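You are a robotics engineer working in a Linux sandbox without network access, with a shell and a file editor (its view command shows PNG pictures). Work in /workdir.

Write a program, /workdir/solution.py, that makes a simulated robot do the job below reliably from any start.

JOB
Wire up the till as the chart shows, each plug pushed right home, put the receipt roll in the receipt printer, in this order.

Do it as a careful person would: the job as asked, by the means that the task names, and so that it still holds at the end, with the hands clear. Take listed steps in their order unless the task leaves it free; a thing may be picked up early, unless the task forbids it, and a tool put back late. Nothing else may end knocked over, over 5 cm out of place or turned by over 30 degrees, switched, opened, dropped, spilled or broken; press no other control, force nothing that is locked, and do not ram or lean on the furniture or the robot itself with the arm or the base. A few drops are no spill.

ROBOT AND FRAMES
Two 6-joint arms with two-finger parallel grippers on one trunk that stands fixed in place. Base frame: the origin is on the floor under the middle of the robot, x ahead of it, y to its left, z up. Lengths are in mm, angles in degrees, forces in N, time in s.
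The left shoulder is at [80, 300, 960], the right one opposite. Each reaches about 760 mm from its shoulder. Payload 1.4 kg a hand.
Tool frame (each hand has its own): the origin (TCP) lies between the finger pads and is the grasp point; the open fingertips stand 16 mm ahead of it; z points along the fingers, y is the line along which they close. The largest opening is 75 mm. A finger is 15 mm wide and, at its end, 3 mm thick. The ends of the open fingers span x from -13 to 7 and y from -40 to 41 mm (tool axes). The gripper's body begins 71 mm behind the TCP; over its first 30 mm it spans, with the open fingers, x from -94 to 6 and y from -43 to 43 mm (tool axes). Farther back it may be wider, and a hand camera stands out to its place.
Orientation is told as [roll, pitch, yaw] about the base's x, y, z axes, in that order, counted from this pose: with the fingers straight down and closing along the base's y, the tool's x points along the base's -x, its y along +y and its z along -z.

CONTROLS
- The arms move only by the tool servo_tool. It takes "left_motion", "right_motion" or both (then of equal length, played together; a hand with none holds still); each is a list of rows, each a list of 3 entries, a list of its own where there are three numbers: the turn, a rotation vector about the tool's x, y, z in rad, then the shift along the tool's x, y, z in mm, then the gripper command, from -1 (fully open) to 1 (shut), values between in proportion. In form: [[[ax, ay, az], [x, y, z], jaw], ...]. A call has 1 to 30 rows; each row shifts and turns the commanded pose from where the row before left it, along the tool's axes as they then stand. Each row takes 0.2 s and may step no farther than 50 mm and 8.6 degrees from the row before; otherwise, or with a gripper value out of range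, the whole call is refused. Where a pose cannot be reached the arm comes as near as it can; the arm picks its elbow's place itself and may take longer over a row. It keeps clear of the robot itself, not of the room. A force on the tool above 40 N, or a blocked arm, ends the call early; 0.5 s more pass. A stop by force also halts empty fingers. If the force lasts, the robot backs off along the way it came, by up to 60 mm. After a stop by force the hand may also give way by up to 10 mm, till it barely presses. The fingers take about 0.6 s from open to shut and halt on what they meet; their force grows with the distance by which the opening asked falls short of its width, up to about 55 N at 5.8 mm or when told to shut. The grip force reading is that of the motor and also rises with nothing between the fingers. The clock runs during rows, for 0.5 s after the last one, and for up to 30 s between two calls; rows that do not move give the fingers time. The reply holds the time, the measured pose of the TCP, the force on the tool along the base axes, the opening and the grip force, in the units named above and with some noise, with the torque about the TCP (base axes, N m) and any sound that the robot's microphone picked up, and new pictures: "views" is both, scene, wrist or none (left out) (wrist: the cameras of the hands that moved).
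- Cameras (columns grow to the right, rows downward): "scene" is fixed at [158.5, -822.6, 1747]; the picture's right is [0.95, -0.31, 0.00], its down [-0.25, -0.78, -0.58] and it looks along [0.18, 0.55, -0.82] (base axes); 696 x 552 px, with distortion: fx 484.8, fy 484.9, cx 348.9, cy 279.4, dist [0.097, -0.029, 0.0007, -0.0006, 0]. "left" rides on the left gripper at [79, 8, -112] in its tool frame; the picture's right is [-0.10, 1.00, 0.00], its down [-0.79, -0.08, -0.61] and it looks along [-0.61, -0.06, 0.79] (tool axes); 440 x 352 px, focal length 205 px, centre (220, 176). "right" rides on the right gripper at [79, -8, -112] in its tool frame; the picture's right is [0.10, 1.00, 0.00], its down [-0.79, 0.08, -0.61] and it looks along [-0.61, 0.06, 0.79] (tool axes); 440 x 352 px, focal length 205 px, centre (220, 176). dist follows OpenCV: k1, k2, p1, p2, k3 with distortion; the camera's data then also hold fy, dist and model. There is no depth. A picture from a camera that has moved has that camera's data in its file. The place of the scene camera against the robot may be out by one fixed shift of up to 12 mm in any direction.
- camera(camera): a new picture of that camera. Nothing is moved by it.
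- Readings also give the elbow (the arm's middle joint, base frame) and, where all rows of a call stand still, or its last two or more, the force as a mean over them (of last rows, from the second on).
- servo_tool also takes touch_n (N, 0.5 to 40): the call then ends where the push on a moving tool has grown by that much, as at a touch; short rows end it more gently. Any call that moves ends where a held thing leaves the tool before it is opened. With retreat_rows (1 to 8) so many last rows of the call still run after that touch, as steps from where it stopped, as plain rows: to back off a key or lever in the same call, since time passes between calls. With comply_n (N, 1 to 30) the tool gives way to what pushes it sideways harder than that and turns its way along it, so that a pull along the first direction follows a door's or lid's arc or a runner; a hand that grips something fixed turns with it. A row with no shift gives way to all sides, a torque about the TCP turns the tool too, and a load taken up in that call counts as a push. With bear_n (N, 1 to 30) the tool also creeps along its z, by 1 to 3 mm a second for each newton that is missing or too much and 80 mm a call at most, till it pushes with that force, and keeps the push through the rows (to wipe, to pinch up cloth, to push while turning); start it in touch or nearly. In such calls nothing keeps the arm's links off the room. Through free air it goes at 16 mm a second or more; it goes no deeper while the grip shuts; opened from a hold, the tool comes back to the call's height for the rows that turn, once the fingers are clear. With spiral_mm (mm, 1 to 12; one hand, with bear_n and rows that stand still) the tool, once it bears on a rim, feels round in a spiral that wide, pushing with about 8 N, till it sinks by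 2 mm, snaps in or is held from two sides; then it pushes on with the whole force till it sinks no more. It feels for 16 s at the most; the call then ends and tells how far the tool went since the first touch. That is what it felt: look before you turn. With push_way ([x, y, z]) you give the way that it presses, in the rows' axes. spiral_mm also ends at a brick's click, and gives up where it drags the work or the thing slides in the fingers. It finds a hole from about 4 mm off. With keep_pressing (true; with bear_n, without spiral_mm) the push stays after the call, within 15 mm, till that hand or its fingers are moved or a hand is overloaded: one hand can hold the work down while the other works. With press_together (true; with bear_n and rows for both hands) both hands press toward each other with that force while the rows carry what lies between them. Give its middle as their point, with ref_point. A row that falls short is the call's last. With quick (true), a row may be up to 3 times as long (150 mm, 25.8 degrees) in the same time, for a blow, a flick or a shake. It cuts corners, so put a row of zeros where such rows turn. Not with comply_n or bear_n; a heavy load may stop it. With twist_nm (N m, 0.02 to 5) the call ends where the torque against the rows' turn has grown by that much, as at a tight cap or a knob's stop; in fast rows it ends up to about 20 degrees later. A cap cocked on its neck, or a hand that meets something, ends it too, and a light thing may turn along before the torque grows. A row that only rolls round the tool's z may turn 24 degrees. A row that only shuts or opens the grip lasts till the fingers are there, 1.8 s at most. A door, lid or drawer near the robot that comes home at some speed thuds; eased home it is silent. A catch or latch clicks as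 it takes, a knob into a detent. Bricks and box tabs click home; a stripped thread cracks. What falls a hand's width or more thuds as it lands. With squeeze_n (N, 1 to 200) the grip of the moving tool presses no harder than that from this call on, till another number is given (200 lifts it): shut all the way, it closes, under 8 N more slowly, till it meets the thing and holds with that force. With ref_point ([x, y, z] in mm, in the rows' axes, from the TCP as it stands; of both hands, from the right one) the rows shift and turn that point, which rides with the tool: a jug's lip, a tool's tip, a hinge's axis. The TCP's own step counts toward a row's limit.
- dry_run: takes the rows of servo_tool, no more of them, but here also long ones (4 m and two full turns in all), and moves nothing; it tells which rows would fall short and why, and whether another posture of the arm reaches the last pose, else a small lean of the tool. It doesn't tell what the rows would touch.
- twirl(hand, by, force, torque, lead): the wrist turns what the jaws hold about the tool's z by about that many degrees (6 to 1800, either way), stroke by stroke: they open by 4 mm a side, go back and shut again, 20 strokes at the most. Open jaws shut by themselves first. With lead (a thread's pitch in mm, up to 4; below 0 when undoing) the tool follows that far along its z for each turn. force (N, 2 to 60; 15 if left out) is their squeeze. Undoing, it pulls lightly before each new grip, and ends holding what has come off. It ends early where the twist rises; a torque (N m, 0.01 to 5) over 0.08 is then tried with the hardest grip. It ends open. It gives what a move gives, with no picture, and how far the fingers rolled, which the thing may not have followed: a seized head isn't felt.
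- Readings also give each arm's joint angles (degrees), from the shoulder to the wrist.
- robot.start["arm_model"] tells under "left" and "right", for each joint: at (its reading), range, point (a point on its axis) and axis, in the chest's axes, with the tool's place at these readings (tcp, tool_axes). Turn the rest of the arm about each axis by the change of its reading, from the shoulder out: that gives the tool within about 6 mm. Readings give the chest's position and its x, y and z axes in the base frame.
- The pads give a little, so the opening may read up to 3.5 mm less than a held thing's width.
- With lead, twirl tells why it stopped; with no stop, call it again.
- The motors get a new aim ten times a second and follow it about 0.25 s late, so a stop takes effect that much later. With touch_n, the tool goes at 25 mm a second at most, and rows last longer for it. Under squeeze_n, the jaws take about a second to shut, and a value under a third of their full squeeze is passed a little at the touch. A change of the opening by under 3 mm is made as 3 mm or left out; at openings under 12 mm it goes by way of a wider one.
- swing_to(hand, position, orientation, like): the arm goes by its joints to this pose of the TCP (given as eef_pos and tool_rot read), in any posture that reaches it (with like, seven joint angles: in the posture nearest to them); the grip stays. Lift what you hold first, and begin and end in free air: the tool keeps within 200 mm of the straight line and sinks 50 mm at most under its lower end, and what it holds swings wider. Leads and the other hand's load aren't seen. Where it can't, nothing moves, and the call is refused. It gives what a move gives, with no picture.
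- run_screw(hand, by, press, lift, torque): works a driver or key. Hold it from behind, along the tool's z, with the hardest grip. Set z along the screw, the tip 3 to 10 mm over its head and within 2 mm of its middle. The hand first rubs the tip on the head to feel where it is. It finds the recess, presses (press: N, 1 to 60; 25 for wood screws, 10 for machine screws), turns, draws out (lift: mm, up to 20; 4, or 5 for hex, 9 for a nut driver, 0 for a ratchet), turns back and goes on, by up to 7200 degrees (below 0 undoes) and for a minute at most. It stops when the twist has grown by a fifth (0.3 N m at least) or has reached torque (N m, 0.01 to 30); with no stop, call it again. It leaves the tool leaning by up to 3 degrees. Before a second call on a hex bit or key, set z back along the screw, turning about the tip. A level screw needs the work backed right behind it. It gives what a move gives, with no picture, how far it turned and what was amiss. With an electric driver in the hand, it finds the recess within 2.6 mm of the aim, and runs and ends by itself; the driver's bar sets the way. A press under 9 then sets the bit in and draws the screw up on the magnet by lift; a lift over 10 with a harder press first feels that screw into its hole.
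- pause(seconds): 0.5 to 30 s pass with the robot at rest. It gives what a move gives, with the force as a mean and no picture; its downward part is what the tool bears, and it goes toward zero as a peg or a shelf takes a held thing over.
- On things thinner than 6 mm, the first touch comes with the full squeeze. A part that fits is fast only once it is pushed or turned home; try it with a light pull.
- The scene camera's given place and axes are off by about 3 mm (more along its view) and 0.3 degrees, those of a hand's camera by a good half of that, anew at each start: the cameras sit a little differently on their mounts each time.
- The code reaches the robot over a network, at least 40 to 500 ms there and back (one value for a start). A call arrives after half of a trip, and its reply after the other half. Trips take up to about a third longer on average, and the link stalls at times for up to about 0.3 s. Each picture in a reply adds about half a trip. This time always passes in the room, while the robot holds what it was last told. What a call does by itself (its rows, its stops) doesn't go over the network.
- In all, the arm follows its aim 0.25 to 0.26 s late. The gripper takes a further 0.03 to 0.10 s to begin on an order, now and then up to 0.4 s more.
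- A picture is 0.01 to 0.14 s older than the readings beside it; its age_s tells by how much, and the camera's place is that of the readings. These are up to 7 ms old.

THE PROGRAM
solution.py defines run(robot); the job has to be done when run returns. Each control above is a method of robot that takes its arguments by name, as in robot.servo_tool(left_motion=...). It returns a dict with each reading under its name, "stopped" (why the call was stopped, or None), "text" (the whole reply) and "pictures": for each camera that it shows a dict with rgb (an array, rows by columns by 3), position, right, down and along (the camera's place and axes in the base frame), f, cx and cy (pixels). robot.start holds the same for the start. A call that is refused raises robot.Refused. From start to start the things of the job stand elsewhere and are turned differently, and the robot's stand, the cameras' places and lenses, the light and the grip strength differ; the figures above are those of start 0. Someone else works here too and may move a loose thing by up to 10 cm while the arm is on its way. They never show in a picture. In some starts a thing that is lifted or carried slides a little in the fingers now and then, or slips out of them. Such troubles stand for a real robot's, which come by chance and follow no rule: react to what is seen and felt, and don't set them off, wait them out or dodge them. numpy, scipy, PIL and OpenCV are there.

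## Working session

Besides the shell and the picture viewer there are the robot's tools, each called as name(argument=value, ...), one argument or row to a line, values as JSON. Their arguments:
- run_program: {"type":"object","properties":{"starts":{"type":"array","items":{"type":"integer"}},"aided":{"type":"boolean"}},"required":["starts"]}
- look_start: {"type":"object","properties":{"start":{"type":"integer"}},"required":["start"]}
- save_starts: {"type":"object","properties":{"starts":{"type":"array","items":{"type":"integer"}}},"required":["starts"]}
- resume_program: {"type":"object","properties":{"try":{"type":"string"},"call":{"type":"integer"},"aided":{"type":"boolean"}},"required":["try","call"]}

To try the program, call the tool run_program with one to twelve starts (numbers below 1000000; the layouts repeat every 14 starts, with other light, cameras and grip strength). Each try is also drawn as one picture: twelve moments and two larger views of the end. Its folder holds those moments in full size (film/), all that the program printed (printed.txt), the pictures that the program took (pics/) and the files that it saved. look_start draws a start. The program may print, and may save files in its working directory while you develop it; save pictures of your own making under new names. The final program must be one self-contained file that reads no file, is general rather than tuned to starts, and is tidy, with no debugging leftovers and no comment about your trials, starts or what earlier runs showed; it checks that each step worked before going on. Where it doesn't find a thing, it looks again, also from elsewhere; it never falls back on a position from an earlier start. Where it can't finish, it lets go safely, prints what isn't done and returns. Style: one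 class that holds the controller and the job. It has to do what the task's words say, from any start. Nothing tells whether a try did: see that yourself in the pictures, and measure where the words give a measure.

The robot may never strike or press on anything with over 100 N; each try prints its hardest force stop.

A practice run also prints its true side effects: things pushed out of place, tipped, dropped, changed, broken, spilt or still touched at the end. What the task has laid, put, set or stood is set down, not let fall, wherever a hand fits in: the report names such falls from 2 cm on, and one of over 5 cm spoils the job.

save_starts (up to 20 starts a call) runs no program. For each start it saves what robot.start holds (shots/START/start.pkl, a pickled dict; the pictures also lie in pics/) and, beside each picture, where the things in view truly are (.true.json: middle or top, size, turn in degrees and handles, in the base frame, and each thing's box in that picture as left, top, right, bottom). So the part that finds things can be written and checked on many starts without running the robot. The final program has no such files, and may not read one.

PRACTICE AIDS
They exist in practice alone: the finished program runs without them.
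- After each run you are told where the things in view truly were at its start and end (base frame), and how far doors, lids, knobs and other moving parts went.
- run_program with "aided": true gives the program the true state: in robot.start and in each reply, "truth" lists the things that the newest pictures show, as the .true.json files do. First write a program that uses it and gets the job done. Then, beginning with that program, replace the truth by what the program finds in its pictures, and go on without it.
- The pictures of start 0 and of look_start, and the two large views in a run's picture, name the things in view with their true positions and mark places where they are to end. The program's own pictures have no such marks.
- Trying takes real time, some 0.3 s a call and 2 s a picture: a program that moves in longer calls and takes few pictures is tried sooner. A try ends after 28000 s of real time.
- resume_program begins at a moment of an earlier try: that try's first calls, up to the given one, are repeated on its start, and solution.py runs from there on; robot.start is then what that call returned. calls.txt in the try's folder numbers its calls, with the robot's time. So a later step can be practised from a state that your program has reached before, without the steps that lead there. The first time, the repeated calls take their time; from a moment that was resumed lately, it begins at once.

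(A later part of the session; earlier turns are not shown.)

```bash
cd /workdir && sed -n 262,545p src/f_job.py
```

```text
        raise Setback(f"a {plug.kind} plug is not where it was")

    def close_in(self, arm, plug, grip):
        """Bring the open fingers round a plug on the table, looking as they come nearer."""
        def above(height):
            return shifted(grip_pose(plug.kind, plug.pose, grip), [0, 0, height])

        self.travel(arm, self.hover(above(0)), 130)
        fit = fit_lying(self.look(arm), plug.pose, plug.kind, (0, 30, -30), ((0, 0), (6, 0), (-6, 0), (0, 6), (0, -6)), 16)
        if fit.share < 0.45:
            self.lose(plug)
        planned, plug.pose, plug.fresh = plug.pose, fit.pose, True
        if distance(fit.pose, planned) > 12 or (fit.pose[:3, 0] @ planned[:3, 0] < 0.96):
            raise Setback(f"a {plug.kind} plug has moved")
        if abs(roll_of(fit.pose) - roll_of(planned)) % 165 > 15 or abs(fit.pose[2, 0] - planned[2, 0]) > 0.15:
            raise Setback(f"a {plug.kind} plug lies tipped")
        for _ in range(2):
            self.follow(arm, [above(28)], 15)
            self.settle(arm, above(20), DOWN, 3, 2)
            fit = fit_outline(self.look(arm), plug.pose, plug.kind, spread(1.5, 2, 1.5, 0.5, 0.5, 2), (6, 3, 2, 1.5))
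            if fit.share < 0.15:
                self.lose(plug)
            if fit.share > 0.4:
                plug.pose = fit.pose
            self.settle(arm, above(0), DOWN, 1.8, 3, beyond=2.5 * (is_loose(plug.pose) and not grip.lift))
            if self.hand(arm)[2, 3] < above(4.5)[2, 3]:
                return
        if not is_plain(grip):
            plug.fresh = False
            raise Setback(f"a finger landed on a {plug.kind} plug")

    def pick(self, arm, plug, grip, squarely=True):
        """Grip a plug, gently at first: the fingers' opening tells whether they have it alone, and by which faces."""
        self.turn_to(arm)
        arm.opening = girth(plug.kind, plug.pose)[0] + grip.room
        self.close_in(arm, plug, grip)
        self.set_jaws(arm, 0, squeeze_n=12)
        width, height = breadth(plug.kind, clamped(self.hand(arm), plug.pose)), girth(plug.kind, plug.pose)[1]
        if arm.width < (width + 1.5 if squarely else np.hypot(width, height) - 1.5):
            self.set_jaws(arm, 0, squeeze_n=200)
            if abs(arm.width + 1 - width) < 1:
                return self.note_grip(arm, plug)
            if abs(arm.width + 1 - height) < 0.7:
                plug.pose = lying(plug.kind, *plug.pose[:2, 3], heading(plug.pose), roll_of(plug.pose) + 90)
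                raise Setback(f"a {plug.kind} plug lies on another face than it seemed to")
            if not squarely and (grip.slide == BY_THE_CORD or arm.width > min(width, height) - 2):
                return self.note_grip(arm, plug)
        plug.fresh = False
        raise Setback(f"the fingers missed a {plug.kind} plug")

    def note_grip(self, arm, thing):
        thing.gripped = inverse(nudged(arm.mount, self.errors[arm.errors][9:])) @ clamped(self.hand(arm), thing.pose)
        arm.held, thing.in_camera, thing.width = thing, thing.gripped, arm.width
        thing.sightings, thing.known, thing.cant, thing.home = [], False, 0, False
        for plug in self.plugs:
            plug.fresh = False

    def slack_pull(self, arm):
        """The shift toward its other end that keeps the held plug's lead slack as it is lifted."""
        anchor = self.anchor(arm.held)
        way = np.zeros(3) if anchor is None else (anchor - self.hand(arm)[:3, 3]) * [1, 1, 0]
        return way * max(0, 1 - 0.77 * LEAD_LENGTH / max(np.linalg.norm(way), 1))

    def lay_down(self, arm, places, roll):
        """Set the held plug down at the first of these places that the arm can reach, or else just as it is turned."""
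        plug = arm.held
        below = self.hand(arm) @ self.in_hand(arm)
        below[0, 3] = np.clip(below[0, 3], TABLE_FRONT + 25, -60)
        for place, roll in [(place, roll) for place in places] + [(below, 0)]:
            hand = self.landing(arm, plug.kind, self.in_hand(arm), place, roll)
            if hand is not None:
                self.travel(arm, shifted(hand, [0, 0, 22]), 45, self.slack_pull(arm))
                self.follow(arm, [shifted(hand, DOWN)], 8)
                return self.let_go(arm)
        raise Setback(f"there is no place for a {plug.kind} plug")

    def let_go(self, arm, room=14):
        """Open the fingers a little and draw the hand away, backward and, as far as the arm reaches, up."""
        thing, hand = arm.held, self.hand(arm)
        if thing and thing.kind != "roll" and not thing.socket:
            thing.pose = hand @ self.in_hand(arm)
        arm.held = None
        self.set_jaws(arm, min(FULL_OPENING, max(arm.opening, arm.width + room)))
        back = shifted(hand, [0, 0, 8] - 25 * hand[:3, 2])
        for way in [back, shifted(back, [0, 0, 30])], [back], [shifted(hand, [-30, 0, 12])]:
            if self.joints_for(arm, way[-1], arm.joints, 2) is not None:
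                return self.follow(arm, way, 12)

    def shift(self, plugs, socket):
        """Move one of these plugs to where it can be taken better; False if there is no way to."""
        for plug in plugs:
            plan = self.plan_shift(plug, socket)
            if plan and not self.review(plug):
                arm, grip, place, roll = plan
                self.pick(arm, plug, grip, squarely=False)
                self.lay_down(arm, [place] + self.free_places(plug, place)[:60], roll)
            if plan:
                return True
        return False

    def rake(self, plug):
        """Drag a plug that lies close under a device's face out to the open table; False if that cannot be done."""
        tips = np.array([min(plug.pose[0, 3] + 14, -8), plug.pose[1, 3], 1])
        for (_, arm), lean, tilt, side in product(self.arms_for(tips), (30, 38), (20, 35, 0), self.dice.permutation([1, -1])):
            axes = hand_axes(-90 * side, tilt, lean * side)
            hand = frame(tips - axes @ FINGER[1], axes)
            way = [shifted(hand, step) for step in ((-30, 0, 60), (0, 0, 20), (0, 0, 0), (-55, 0, 0), (-55, 0, 45))]
            if self.clearances(arm, way, 0).min() > 2 and self.reaches(arm, way):
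                self.turn_to(arm)
                arm.opening, plug.fresh = 0, False
                self.travel(arm, way[0], 130)
                self.look(arm)
                self.follow(arm, way[1:2], 12)
                self.settle(arm, way[1], DOWN, 2, 3)
                self.follow(arm, way[2:], 6)
                return True
        return False

    def laying_way(self, arm, socket, place):
        """The hand's poses that lift the held lead clear and lay it from this place toward a socket, or None.

        A plug that could come to rest on its narrow side is toppled over its broad one, then dragged into line."""
        def holding(x, y, z, yaw, pitch):
            return frame((x, y, z), euler(0, pitch, yaw)) @ frame((72, 0, 0)) @ inverse(self.in_hand(arm))

        hand, (x, y), side = self.hand(arm), place[:2, 3], np.sign(heading(place))
        end, (_, width, height, _, _) = SOCKETS[socket][1][1] + side * 25, PLUG[arm.held.kind]
        for above, yaw, pitch, share in product((35, 10), -side * np.array([45, 20, 0, -25, -50]), (-20, -40), (0, 0.5, 1)):
            if height < width < 1.3 * height:
                foot = np.array([max(x, -150), y + side * 55])
                stops = [(*foot, HANGING + above), (*foot, HANGING), (*foot + euler(yaw=yaw)[:2, 0] * 60, 280),
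                         (x + 20, y + 0.27 * (end - y), 235)]
            else:
                stops = [(x, y + side * 20, HANGING + above), (x, y + side * 20, HANGING), (x, y + 0.27 * (end - y), 250)]
            lifting = min(hand[1, 3] + share * (y - hand[1, 3]) / 2, 290)
            hands = [shifted(hand, [-10, 0, 100]),
                     holding(np.clip(hand[0, 3], -170, -130), lifting, HANGING + above, share * yaw, pitch),
                     *(holding(*stop, yaw, pitch) for stop in stops),
                     holding(x, y + 0.65 * (end - y), 165, yaw, pitch / 2), holding(x / 2 - 75, end, 100, yaw, 0)]
            way = [pose for a, b in zip([hand] + hands, hands) for pose in between(a, b, 40, 8)]
            if all(self.reaches(arm, [pose]) for pose in hands[2:0:-1]) and self.reaches(arm, way, arm.joints):
                clearances = self.clearances(arm, way, arm.width)
                if clearances[:3].min() > -2 and clearances[3:].min() > 12:
                    return hands

    def lay_out(self, arm, socket):
        """Lift a loose lead clear of the others and lay it so that its far end is easy to take next.

        The best side for that is the right, where no leads hang yet. Gives the socket for the held end:
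        this one, unless the far end is much better off with the lead the other way round."""
        plug, rated = arm.held, []
        far = loose_plug(plug.kind, None, 0.5, fresh=False)
        self.plugs = [other for other in self.plugs if other.kind != plug.kind or other is plug]
        firsts = [socket] + [fellow(socket)] * (self.seat_cost(arm, fellow(socket), plug.kind, self.in_hand(arm)) is not None)
        for first, side, x, slack in product(firsts, (1, -1), (-135, -150, -110, -166, -185), (0, 50, 100)):
            place = lying(plug.kind, x, SOCKETS[first][1][1] + side * (325 + 0.55 * x - slack), side * 70)
            litter = sum(100 * self.litter_at(far, place, np.r_[-40:41:8], np.r_[-wide:wide + 1:3]) for wide in (21, 39))
            cost = (abs(x + 135) / 8 + max(0, -170 - x) + 1.2 * slack + litter
                    + 60 * self.under_loop(place[:3, 3]) + 150 * (side > 0) + 110 * (first != socket))
            rated.append((cost, first, place))
        for _, first, far.pose in sorted(rated, key=lambda item: item[0]):
            second = fellow(first) if self.in_reach(fellow(first)) else first
            way = self.plan_grip(far, far.pose, second) and self.laying_way(arm, first, far.pose)
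            if way:
                self.plugs.append(far)
                arm.parked = False
                self.follow(arm, way[:3], 25)
                self.drive(arm, [], still=12)  # the lead stops swinging
                self.follow(arm, way[3:], 18)
                return first
        return socket

    # ------------------------------------------------------------ plugging in

    def nose(self, arm):
        """Where the tip of the held plug's nose is."""
        return tip_of(arm.held.kind, self.hand(arm) @ self.in_hand(arm))

    def seating(self, arm, socket, depth, offset=(0, 0)):
        """The hand's pose with the held plug's nose so deep in a socket."""
        play = -SIDE_PLAY * np.sin(np.radians(self.bearing(arm, SOCKETS[socket][1])))
        return seated(socket, depth, np.add(offset, (play, 0)), arm.held.cant) @ inverse(self.in_hand(arm))

    def take_bearings(self, arm, socket, before):
        """Look from a pose before a socket; if no mark shows there, look from higher up as well."""
        if not self.look(arm).marks:
            for aside in (0, -35, 35):
                with suppress(Setback):
                    self.travel(arm, self.seating(arm, socket, -55, (aside, 55)), 0)
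                    if self.look(arm).marks > 1:
                        break
            self.travel(arm, before, 0)
            self.look(arm)

    def choose_cant(self, arm, socket):
        """Pitch the held plug against its socket as little as gives the hand room and reach to push it home."""
        for arm.held.cant in (0, 2, -2, 4, -4):
            home = self.seating(arm, socket, None)
            if self.joints_for(arm, home, arm.joints) is not None and self.clearances(arm, [home], arm.width)[0] > 3.5:
                return
        raise Setback(f"a {arm.held.kind} plug sits askew in the fingers")

    def plug_in(self, arm, socket):
        """Carry the held plug to a socket, line it up by sight and push it home."""
        plug, binds = arm.held, 0
        before = self.stand_off(arm, socket, self.in_hand(arm))
        if before is None:
            raise Setback(f"a {plug.kind} plug sits askew in the fingers")
        self.travel(arm, before, max(SOCKETS[socket][1][2] + 25, 95), self.slack_pull(arm))
        for offset in ((0, 0.5), (0, 0.5), (1.2, 1.5), (-1.2, -0.5), (-1.2, 1.5), (1.2, -0.5)):
            self.take_bearings(arm, socket, before)
            self.settle(arm, self.seating(arm, socket, -10, (0, -2)), AHEAD, 3, 2)
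            self.look(arm)
            self.choose_cant(arm, socket)
            self.settle(arm, self.seating(arm, socket, -4, offset), AHEAD, 2, 2)
            self.look(arm)
            self.settle(arm, self.seating(arm, socket, 0, offset), AHEAD, 1.3, 5, beyond=3.5, force=3)
            touch = self.nose(arm)[0]
            if self.push_home(arm, socket, offset):
                return
            if self.nose(arm)[0] < touch + 1.5:
                ray = plug.gripped[:3, 3] / np.linalg.norm(plug.gripped[:3, 3])
                plug.gripped = shifted(plug.gripped, -0.7 * self.nose(arm)[0] * ray)
            else:
                binds += 1
            plug.known = False
            self.draw_back(arm)
            self.follow(arm, [before], 12)
            if binds == 2:
                break
        raise Setback(f"a {plug.kind} plug did not go into the {socket} socket")

    def push_home(self, arm, socket, offset=(0, 0)):
        """Push with growing force until the plug snaps in or sticks part way, and let go; False if it does not go in."""
        plug, first = arm.held, self.nose(arm)[0]
        for force in PUSHES:
            self.press(arm, self.seating(arm, socket, self.nose(arm)[0] + 2.5, offset), force)
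            plug.home = self.reply["text"].rfind("snap") > self.reply["text"].rfind("pop")
            depth, *aside = self.nose(arm) - SOCKETS[socket][1]
            if plug.home:
                if self.reply["stopped"]:  # the hand has backed off, and may have taken the plug along
                    self.press(arm, self.seating(arm, socket, depth + 2.5, offset), PUSHES[1])
                break
            if np.hypot(*aside) > 4.5 or (force[0] > 20 and depth < first + 1.5):
                return False
            if force[0] > 26 and depth > PLUG[plug.kind][4] + 5:
                break  # the fingers have met the device's face
        if not plug.home and depth < first + 4:
            return False
        plug.socket, plug.pose = socket, seated(socket)
        self.let_go(arm)
        return True

    def draw_back(self, arm):
        """Pull the held plug straight off the nearest socket, no harder than needed."""
        socket, pops = min(SOCKETS, key=lambda name: np.linalg.norm(SOCKETS[name][1] - self.nose(arm))), self.pops
        for force in (2, 5, 9, 14, 20, 26):
            depth, *aside = self.nose(arm) - SOCKETS[socket][1]
            if depth > -4 and np.hypot(*aside) < 25:
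                self.press(arm, self.seating(arm, socket, depth - 6, aside if force == 2 else (0, 0.5)), -force * AHEAD)
        self.pops = pops
        if depth > -15 and np.hypot(*aside) < 25:
            self.follow(arm, [self.seating(arm, socket, -25, (0, 3))], 8)

    def inspect(self, plug, view):
        """How far a plug stands out of its socket in this view; infinite if it is not seen there."""
        home = seated(plug.socket)
        fit = best_fit(fit_outline(view, shifted(home, -out * AHEAD), plug.kind, spread(2.5, 0.7, 0.5, 1, 1.5, 1.5), (4, 2.5, 1.5))
                       for out in (0, 4, 8))
        return home[0, 3] - fit.pose[0, 3] if fit.share > 0.4 else np.inf

    def stands_out(self, plug):
        """How far a plug stands out of its socket; if it seems to, it is looked at from other sides too."""
        outs, place = [], plug.pose[:3, 3]
        for (_, arm), (yaw, tilt) in product(self.arms_for(place), INSPECTIONS):
            pose = frame(place + euler(yaw=yaw) @ [-60, 0, 0] + [0, 0, 85], hand_axes(yaw, tilt))
            if self.clearances(arm, [pose], 50)[0] > 12 and self.reaches(arm, [pose]):
                self.turn_to(arm)
                arm.opening = 50
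                self.travel(arm, pose, 160)
                outs.append(self.inspect(plug, self.look(arm)))
                if outs[-1] < HOME_WITHIN or len(outs) == 3:
                    break
        return min(outs, default=0)
```

```bash
cd /workdir && cat src/a_model.py src/c_marks.py
```

```text
"""Wire up the till as its chart shows, then put the receipt roll in the printer.

Lengths are in mm. Poses are 4 x 4 matrices, given in the till's frame unless named otherwise:
its origin is on the table under the till's POWER socket, x points into the devices, y to the
left and z up. A plug's own x points along its nose, from the middle of its body.
"""
from collections import Counter, namedtuple
from contextlib import suppress
from itertools import islice, product
from types import SimpleNamespace

import cv2
import numpy as np
from scipy.linalg import block_diag
from scipy.spatial.transform import Rotation
from scipy.special import ndtr

# ---------------------------------------------------------------- what the things are like

TABLE_HEIGHT, TABLE_FRONT = 740.0, -240.0
LIGHT, DARK = (170, 175, 175), (42, 43, 47)
PAINT = {"white": (225, 225, 220), "yellow": (225, 185, 25), "red": (185, 40, 40),
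         "green": (35, 130, 60), "blue": (38, 88, 195)}
HOLE = {"white": (5.5, 5.5), "yellow": (12.8, 8.8), "red": (12.8, 8.8), "green": (13, 5.4), "blue": (13, 5.4)}

# The chart joins the two sockets of each colour. Name: colour, place, shade of the face.
SOCKETS = {
    "till POWER": ("white", np.array([0, -0.4, 103]), LIGHT),
    "till PRINTER": ("yellow", np.array([0, -50.2, 103]), LIGHT),
    "till DRAWER": ("red", np.array([0, -100, 103]), LIGHT),
    "till CARDS": ("green", np.array([0, -149.8, 103]), LIGHT),
    "till SCANNER": ("blue", np.array([0, -199.6, 103]), LIGHT),
    "power supply": ("white", np.array([0, 235, 30]), DARK),
    "receipt printer": ("yellow", np.array([0, 130, 40]), DARK),
    "cash drawer": ("red", np.array([0, -160, 40]), DARK),
    "card reader": ("green", np.array([0, -305, 40]), LIGHT),
    "scanner": ("blue", np.array([0, -415, 40]), DARK),
}

# Outer boxes of the bolted-down devices: low corner, high corner, shade.
DEVICES = {
    "power supply": ((0, 200, 0), (110, 270, 58), DARK),
    "receipt printer": ((0, 72, 0), (160, 188, 74), DARK),
    "cash drawer": ((0, -240, 0), (330, 40, 80), DARK),
    "till": ((0, -235, 80), (135, 35, 146), LIGHT),
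    "card reader": ((0, -342, 0), (125, -266, 68), LIGHT),
    "scanner": ((0, -458, 0), (90, -372, 80), DARK),
    "scanner's head": ((15, -458, 80), (90, -372, 150), DARK),
}
# The screen and the chart, the power supply's switch, the wall, and the table less a skin that fingertips may touch.
BACKGROUND = [((200, -240, 0), (500, 500, 450)), ((5, 270, 15), (40, 303, 45)),
              ((-300, 490, -740), (500, 900, 900)), ((TABLE_FRONT, -900, -99), (500, 490, -5))]

# A plug's body: length, width, height and edge radius; then the length of its nose.
PLUG = {"white": (32, 13, 13, 2.0, 9), "yellow": (32, 16, 14, 2.0, 12), "red": (32, 16, 14, 2.0, 12),
        "green": (31, 17, 11, 1.5, 8.5), "blue": (31, 17, 11, 1.5, 8.5)}
SLEEVE, LEAD_LENGTH = 11.0, 300.0
ROLL_RADIUS, ROLL_WIDTH = 23.5, 57.0
BAY = np.array([54.0, 130.3, 63.5])  # the middle of a roll that lies in the printer

# ---------------------------------------------------------------- what the hand is like

# Corners of a finger in the tool frame, with y counted outward from its inner face.
FINGER = np.array([(7.5, 0, 14.5), (0, 0, 16.3), (-17, 0, 1), (-45, 0, -40), (-58, 0, -70), (14, 0, -70),
                   (7.5, 3, 14.5), (0, 3, 16.3), (14, 22, -70), (14, 22, -55), (-58, 22, -70)], float)
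PAD = np.array([2.0, 0.0, 8.0])  # the middle of the patch with which the fingertips hold a plug
GRIPPER_ROW = 236  # a hand camera's picture shows only the gripper from this row on
FULL_OPENING, WRIST_RADIUS = 75.0, 68.0
ARMS_APART = 140.0  # the least distance between the middle lines of the two arms
# Boxes in the base frame round the slab that bears the arms, and round their feet.
TRUNK = np.array([((-80, -435, 770), (157, 435, 845)), ((45, 265, 845), (115, 335, 1000)), ((45, -335, 845), (115, -265, 1000))])

# How far off these may be: the till's first guessed pose; then, for each arm, its joints' zeros,
# its stand and its camera's mount. What is left of a joint's error drifts with posture, or is play.
ERROR_SPREAD = np.array([25, 25, 1.5, 0.1, 0.1, 5] + 2 * ([3] * 6 + [1.5] * 3 + [1.5] * 3 + [0.25] * 3))
DRIFT, PLAY = 0.25, 0.12

# ---------------------------------------------------------------- geometry

FINGERS_DOWN = np.diag([-1.0, 1.0, -1.0])


def frame(position=(0, 0, 0), axes=np.eye(3)):
    pose = np.eye(4)
    pose[:3, :3], pose[:3, 3] = axes, position
    return pose


def inverse(pose):
    return frame(-pose[:3, 3] @ pose[:3, :3], pose[:3, :3].T)


def carry(pose, points):
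    return np.asarray(points) @ pose[:3, :3].T + pose[:3, 3]


def shifted(pose, shift):
    return frame(pose[:3, 3] + shift, pose[:3, :3])


def turn(vector):
    """The rotation matrix of a rotation vector in radians."""
    return cv2.Rodrigues(np.array(vector, float))[0]


def turn_vector(axes):
    return Rotation.from_matrix(axes).as_rotvec()


def euler(roll=0.0, pitch=0.0, yaw=0.0):
    return Rotation.from_euler("xyz", [roll, pitch, yaw], degrees=True).as_matrix()


def heading(pose):
    return np.degrees(np.arctan2(pose[1, 0], pose[0, 0]))


def distance(pose, other):
    return np.linalg.norm(pose[:3, 3] - other[:3, 3])


def nudged(pose, step):
    """The pose shifted by step[:3] and turned about its origin by step[3:] degrees."""
    return frame(pose[:3, 3] + step[:3], turn(np.radians(step[3:])) @ pose[:3, :3])


def difference(goal, pose):
    """The step that nudges pose onto goal."""
    return np.r_[goal[:3, 3] - pose[:3, 3], np.degrees(turn_vector(goal[:3, :3] @ pose[:3, :3].T))]


def between(start, goal, shift, angle):
    """Evenly spaced poses after start up to goal, at most shift mm and angle degrees apart."""
    step = difference(goal, start)
    count = max(1, int(np.ceil(max(np.linalg.norm(step[:3]) / shift, np.linalg.norm(step[3:]) / angle))))
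    return [nudged(start, step * (i + 1) / count) for i in range(count)]


def spread(*deviations):
    """The covariance of independent errors."""
    return np.diag(np.square(deviations, dtype=float))


def lattice(*axes):
    return np.stack(np.meshgrid(*axes, indexing="ij"), -1).astype(float)


def box_distance(points, low, high):
    """Signed distance of the points from a box."""
    outside = np.maximum(np.subtract(low, points), np.subtract(points, high))
    return np.linalg.norm(np.maximum(outside, 0), axis=-1) + np.minimum(outside.max(-1), 0)


def linkage(arm, joints):
    """The tool's pose in the base frame at these joint angles, with each joint's axis and a point on it."""
    axes, shift, hinges, points = np.eye(3), np.zeros(3), [], []
    for axis, point, angle in zip(arm.axes, arm.points, np.radians(joints - arm.zero)):
        hinges.append(axes @ axis)
        points.append(axes @ point + shift)
        step = turn(axis * angle)
        shift, axes = shift + axes @ (point - step @ point), axes @ step
    return frame(shift, axes) @ arm.tool, np.array(hinges), np.array(points)


def skeleton(arm, joints):
    """The tool's pose, and points along the upper arm, the forearm, the wrist and the hand, in the base frame."""
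    tool, _, points = linkage(arm, joints)
    corners = np.vstack([points[1:5], carry(tool, (-43, 0, -100))])
    return tool, np.linspace(corners[:-1], corners[1:], 8, axis=1)


def forward(arm, joints):
    """The tool's pose at these joint angles, and its change with each angle (per degree)."""
    pose, hinges, points = linkage(arm, joints)
    return pose, np.vstack([np.radians(np.cross(hinges, pose[:3, 3] - points)).T, hinges.T])


def solve_joints(arm, goal, joints, limits=(-360, 360)):
    """Joint angles near the given ones for a tool pose in the base frame, and the miss that remains."""
    scale = np.array([1, 1, 1, 3, 3, 3.0])
    for _ in range(25):
        pose, jacobian = forward(arm, joints)
        miss, jacobian = difference(goal, pose) * scale, jacobian * scale[:, None]
        if np.abs(miss).max() < 0.003:
            break
        step = np.linalg.solve(jacobian.T @ jacobian + 0.01 * np.eye(6), jacobian.T @ miss)
        joints = np.clip(joints + step * min(1, 25 / np.abs(step).max()), *limits)
    return joints, np.linalg.norm(miss)


def hand_axes(yaw=0.0, tilt=0.0, lean=0.0):
    """The hand's axes with its fingers tilted forward, then leant to the left, then turned."""
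    return euler(lean, 0, yaw) @ euler(pitch=-tilt) @ FINGERS_DOWN


def finger_corners(opening):
    """The corners of the two fingers in the tool frame."""
    return np.array([(FINGER + [0, opening / 2, 0]) * [1, side, 1] for side in (1, -1)])


def hand_balls(opening):
    """Centres and radii of balls that outline the hand, with its wrist and its camera, in the tool frame."""
    corners = finger_corners(opening)
    edges = [np.linspace(corners[:, a], corners[:, b], 6)
             for a, b in ((2, 3), (3, 4), (0, 5), (6, 9), (7, 10), (1, 2), (8, 10))]
    body = lattice(np.linspace(-94, 10, 9), np.linspace(-46, 46, 3), [-71, -101])
    rack = lattice(np.linspace(-94, -76, 5), [-30, 0, 30], [-51])
    points = np.vstack([np.reshape(part, (-1, 3)) for part in (edges, body, rack)])
    round_parts = [(-43, 0, -130, 36), (-43, 0, -170, 45), (-43, 0, -235, 48),
                   (82, 0, -116, 24), (55, 0, -114, 10), (30, 0, -114, 10)]
    return np.vstack([np.c_[points, np.zeros(len(points))], round_parts])


def ball_distance(pose, balls, boxes):
    """The least distance between some balls, given in the frame of this pose, and some boxes."""
    return (box_distance(carry(pose, balls[:, :3])[:, None], boxes[:, 0], boxes[:, 1]) - balls[:, 3:]).min()


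def roll_of(pose):
    """How far a plug is tipped about its length, from -90 to 90 degrees."""
    return (np.degrees(np.arctan2(pose[2, 1], pose[2, 2])) + 90) % 180 - 90


def on_side(pose):
    return abs(roll_of(pose)) > 55


def girth(kind, pose):
    """How wide and how high a plug or the roll is as it lies at this pose."""
    if kind == "roll":
        return ROLL_WIDTH, 2 * ROLL_RADIUS
    return PLUG[kind][2:0:-1] if on_side(pose) else PLUG[kind][1:3]


def lying(kind, x, y, yaw, roll=0.0):
    """The pose of a plug on the table."""
    axes, (_, width, height, radius, _) = euler(roll, 0, yaw), PLUG[kind]
    return frame((x, y, abs(axes[2, 1:]) @ [width / 2 - radius, height / 2 - radius] + radius), axes)


def is_loose(pose):
    """Whether a plug lies on the table, rather than sits in a socket."""
    return pose[2, 3] < 25


def grip_pose(kind, pose, grip):
    """The hand's pose for a grip on a plug or the roll at this pose.

    On the table, the fingertips go right down, and as far to one side of the plug as to the other."""
    axes = euler(yaw=heading(pose)) @ hand_axes(grip.skew, grip.tilt, grip.lean)
    hand = frame(carry(pose, (grip.slide, 0, 0)) - axes @ PAD, axes)
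    if kind == "roll" or not is_loose(pose):
        return shifted(hand, [0, 0, grip.lift])
    aside = euler(yaw=heading(pose) + grip.skew)[:, 1] * (FINGER[1] - PAD)[2] * np.sin(np.radians(grip.lean))
    lowest = carry(hand, finger_corners(girth(kind, pose)[0] + grip.room))[..., 2].min()
    table = max(-0.5, pose[2, 3] - lying(kind, 0, 0, 0, roll_of(pose))[2, 3])
    return shifted(hand, [0, 0, table + grip.lift - lowest] - aside)


def clamped(hand, pose):
    """How a thing at this pose sits in the tool frame once the fingers have shut on it; a loose plug lines up."""
    held = inverse(hand) @ pose
    across = held[:3, 1 + abs(held[1, 1:3]).argmax()]
    swing = np.cross(across * np.sign(across[1]), [0, 1, 0]) * is_loose(pose)
    return frame(held[:3, 3] * [1, 0, 1], turn(swing / np.sinc(np.arcsin(np.linalg.norm(swing)) / np.pi)) @ held[:3, :3])


def breadth(kind, held):
    """How far apart the fingers stand on a plug that sits like this in the tool frame."""
    _, width, height, radius, _ = PLUG[kind]
    return abs(held[1, 1:3]) @ [width - 2 * radius, height - 2 * radius] + 2 * radius


def tip_of(kind, pose):
    """The tip of the nose of a plug at this pose."""
    length, _, _, _, nose = PLUG[kind]
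    return carry(pose, (length / 2 + nose, 0, 0))


def seated(socket, depth=None, offset=(0, 0), pitch=0.0):
    """The pose of a plug that is home in a socket, or has its nose so deep in it and that far off it in y and z."""
    colour, place, _ = SOCKETS[socket]
    length, _, _, _, nose = PLUG[colour]
    return frame(place + [nose if depth is None else depth, *offset], euler(pitch=pitch)) @ frame((-length / 2 - nose, 0, 0))


def loop_of(colour):
    """The box round a lead that hangs between its two sockets."""
    low, high = sorted(place[1] for paint, place, _ in SOCKETS.values() if paint == colour)
    return np.array([(-45 - 0.45 * np.sqrt(LEAD_LENGTH ** 2 - (high - low) ** 2), low - 35, -20), (0, high + 35, 105)])


# ---------------------------------------------------------------- the camera's pose from the sockets' marks


def draw_mark(name, y, z, blur):
    """The look of a socket with its painted frame and label at these places on its face."""
    colour, _, shade = SOCKETS[name]

    def patch(width, height, up=0.0):
        return ((ndtr((y + width / 2) / blur[0]) - ndtr((y - width / 2) / blur[0]))
                * (ndtr((z - up + height / 2) / blur[1]) - ndtr((z - up - height / 2) / blur[1])))[..., None]

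    ink = (25, 25, 25) if colour in ("white", "yellow") else (230, 230, 230)
    face, paint, ink, rim, hole = (np.array([shade, PAINT[colour], ink, (105,) * 3, (22,) * 3]) / 255) ** 2.2
    width, height = HOLE[colour]
    light = (face + (patch(30.85, 23.75) - patch(28.35, 21.25) + patch(45.75, 11.95, 20.5)) * (paint - face)
             + patch(41, 7, 20.5) * 0.3 * (ink - paint)
             + patch(width + 1.5, height + 1.5) * (rim - face) + patch(width, height) * (hole - rim))
    return np.maximum(light, 1e-4) ** (1 / 2.2)


def footprint(view, camera, place):
    """How far a pixel reaches along y and z on the devices' faces at this place."""
    if carry(inverse(camera), place)[2] < 50 or camera[0, 3] > -30:
        return np.full(2, np.inf)
    pixels = project(view, place + np.array([(0, 0, 0), (0, 1, 0), (0, 0, 1)]), camera)
    return np.linalg.norm(np.linalg.pinv((pixels[1:] - pixels[0]).T), axis=1)


def spot_mark(view, name, reach):
    """The pixel of a socket, sought within reach mm of where it should be, or None."""
    place = SOCKETS[name][1]
    size = footprint(view, view.pose, place)
    if size.max() > 3.5:
        return None
    points = lattice([0], np.r_[-24 - reach:25 + reach], np.r_[-15 - reach:29 + reach])[0]
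    pixels = project(view, place + points)
    free = (sample(view.free, pixels) > 0.99).astype(np.float32)
    if free.mean() < 0.15:
        return None
    inner = points[reach:-reach, reach:-reach]
    mark = blurred(draw_mark(name, inner[..., 1], inner[..., 2], 0.8 * size), 1.2)
    image, ones = blurred(sample(view.image, pixels), 1.2) / 255, np.ones(mark.shape[:2], np.float32)

    def total(a, b):
        return cv2.matchTemplate(a * free, np.ascontiguousarray(b), cv2.TM_CCORR)

    count = np.maximum(total(1, ones), 1)
    both = seen = drawn = 0
    for a, b in zip(cv2.split(image), cv2.split(mark)):
        sum_a, sum_b = total(a, ones), total(1, b)
        both += total(a, b) - sum_a * sum_b / count
        seen += total(a * a, ones) - sum_a ** 2 / count
        drawn += total(1, b * b) - sum_b ** 2 / count
    score = both / np.sqrt(np.maximum(seen * drawn, 1e-3)) * (count > 0.6 * ones.size)
    i, j = np.unravel_index(score.argmax(), score.shape)
    if score[i, j] < 0.7 or min(i, j) == 0 or max(i, j) == 2 * reach:
        return None
    return project(view, place + [0, i - reach, j - reach])


def pose_from_spots(view, spots, prior, trust):
    """The camera pose that puts most of the spotted sockets on their pixels, and how many those are."""
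    places, pixels = np.array([SOCKETS[name][1] for name in spots]), np.array(list(spots.values()))

    def fit(chosen):
        camera = prior
        for _ in range(3):
            now = project(view, places[chosen], camera).ravel()
            slope = np.transpose([project(view, places[chosen], nudged(camera, e / 100)).ravel() - now
                                  for e in np.eye(6)]) * 100
            pull = slope.T @ (pixels[chosen].ravel() - now) - trust @ difference(camera, prior)
            camera = nudged(camera, np.linalg.solve(slope.T @ slope + trust, pull))
        step = difference(camera, prior)
        miss = np.linalg.norm(project(view, places, camera) - pixels, axis=1)
        return np.minimum(miss ** 2, 25).sum() + step @ trust @ step, camera, np.flatnonzero(miss < 5)

    pairs = [[i, j] for i in range(len(places)) for j in range(max(0, i - 2), i + 1)]
    agreeing = min(map(fit, pairs), key=lambda result: result[0])[2]
    return (fit(agreeing)[1] if len(agreeing) else prior), len(agreeing)


def compare_mark(view, image, name, blur):
    """Normal equations for the camera step that lays a drawn mark on the picture, or None if it is not seen."""
    place, (eye, axes) = SOCKETS[name][1], (view.pose[:3, 3], view.pose[:3, :3])
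    size = footprint(view, view.pose, place)
    if size.max() > 3:
        return None
    corners = project(view, place + lattice([0], [-25, 25], [-15, 29]).reshape(-1, 3))
    low, high = (np.clip(c, 0, image.shape[1::-1]).astype(int) for c in (corners.min(0), corners.max(0) + 2))
    rows, columns = (index.ravel() for index in np.mgrid[low[1]:high[1], low[0]:high[0]])
    rays = np.c_[(np.c_[columns, rows] - view.centre) / view.focal, np.ones(len(rows))] @ axes.T
    rays *= -eye[0] / np.maximum(rays[:, :1], 1e-6)
    _, y, z = (eye + rays - place).T
    used = (abs(y) < np.where(z < 12, 19, 24.5)) & (z > -14.5) & (z < 28.5) & (view.free[rows, columns] > 0)
    if used.sum() * size.prod() < 180:
        return None
    rays, y, z, seen = rays[used], y[used], z[used], image[rows[used], columns[used]]
    mark, along_y, along_z = (draw_mark(name, y + a, z + b, size * blur) for a, b in ((0, 0), (0.05, 0), (0, 0.05)))
    plain = (abs(y) > 21) | (abs(z - 20.5) > 4.5)
    weight = start = np.where(plain, 1, 0.05)
    for _ in range(3):
        error, gain = np.empty_like(mark), np.empty(3)
        for c in range(3):
            terms = np.c_[mark[:, c], np.ones(len(y)), mark[:, c] * y / 25, mark[:, c] * z / 25]
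            normal = (terms.T * weight) @ terms + np.diag([1e-9, 0.002, 1e-9, 1e-9]) * len(y)
            lighting = np.linalg.solve(normal, (terms.T * weight) @ seen[:, c])
            error[:, c], gain[c] = seen[:, c] - terms @ lighting, lighting[0]
        length = np.linalg.norm(error, axis=1)
        scale = max(2.5 * np.median(length[plain]), 6)
        weight = start / (1 + (length / scale) ** 2) ** 2
    contrast = weight @ ((seen - np.average(seen, 0, weight)) ** 2).sum(1)
    label = (abs(y) < 22) & (abs(z - 20.5) < 5.5)
    miscoloured = blur < 1 and label.sum() > 5 and np.ptp(np.median(error[label], 0)) > 0.16 * gain.mean()
    if miscoloured or weight @ length ** 2 > 0.5 * contrast or gain.min() <= 0:
        return None
    slide = np.eye(3)[1:] - rays[:, 1:, None] / rays[:, :1, None] * np.eye(3)[0]
    slide = np.concatenate([slide, np.radians(np.cross(rays[:, None], slide))], 2)
    slope = (np.stack([along_y - mark, along_z - mark], 2) / 0.05 * gain[:, None] @ slide).reshape(-1, 6)
    weighted = slope.T * np.repeat(weight, 3) / (2 * scale) ** 2
    return weighted @ slope, weighted @ error.ravel()


def track(view, covariance):
    """Correct view.pose by the sockets in sight; gives how many they are, the pose measured and its covariance."""
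    prior, trust = view.pose, np.linalg.inv(covariance)
    deviations = np.sqrt(np.diag(covariance))
    doubt = deviations[:3].max() + 4.5 * deviations[3:].max()
    for reach in ([110] if doubt > 12 else []) + ([26 if doubt > 3 else 14] if doubt > 1.2 else []):
        spots = {name: pixel for name in SOCKETS if (pixel := spot_mark(view, name, reach)) is not None}
        if spots:
            view.pose, _ = pose_from_spots(view, spots, prior, trust)
    for blur in (2, 1.2, 0.8, 0.8):
        image = blurred(view.image, np.sqrt(blur ** 2 - 0.63))
        marks = [mark for name in SOCKETS if (mark := compare_mark(view, image, name, blur)) is not None]
        if not marks:
            break
        normal, pull = (sum(parts) for parts in zip(*marks))
        noise = np.linalg.inv(normal + 1e-3 * np.diag(np.diag(trust)))
        measured = nudged(view.pose, noise @ pull)
        view.pose = nudged(view.pose, np.linalg.solve(normal + trust, pull - trust @ difference(view.pose, prior)))
    step = difference(view.pose, prior)
    if len(marks) < (4 if doubt > 12 else 2 if doubt > 5 else 1) or step @ trust @ step > 100:
        view.pose = prior
        return 0, None, None
    return len(marks), measured, noise + spread(0.1, 0.1, 0.1, 0.03, 0.03, 0.03)
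```

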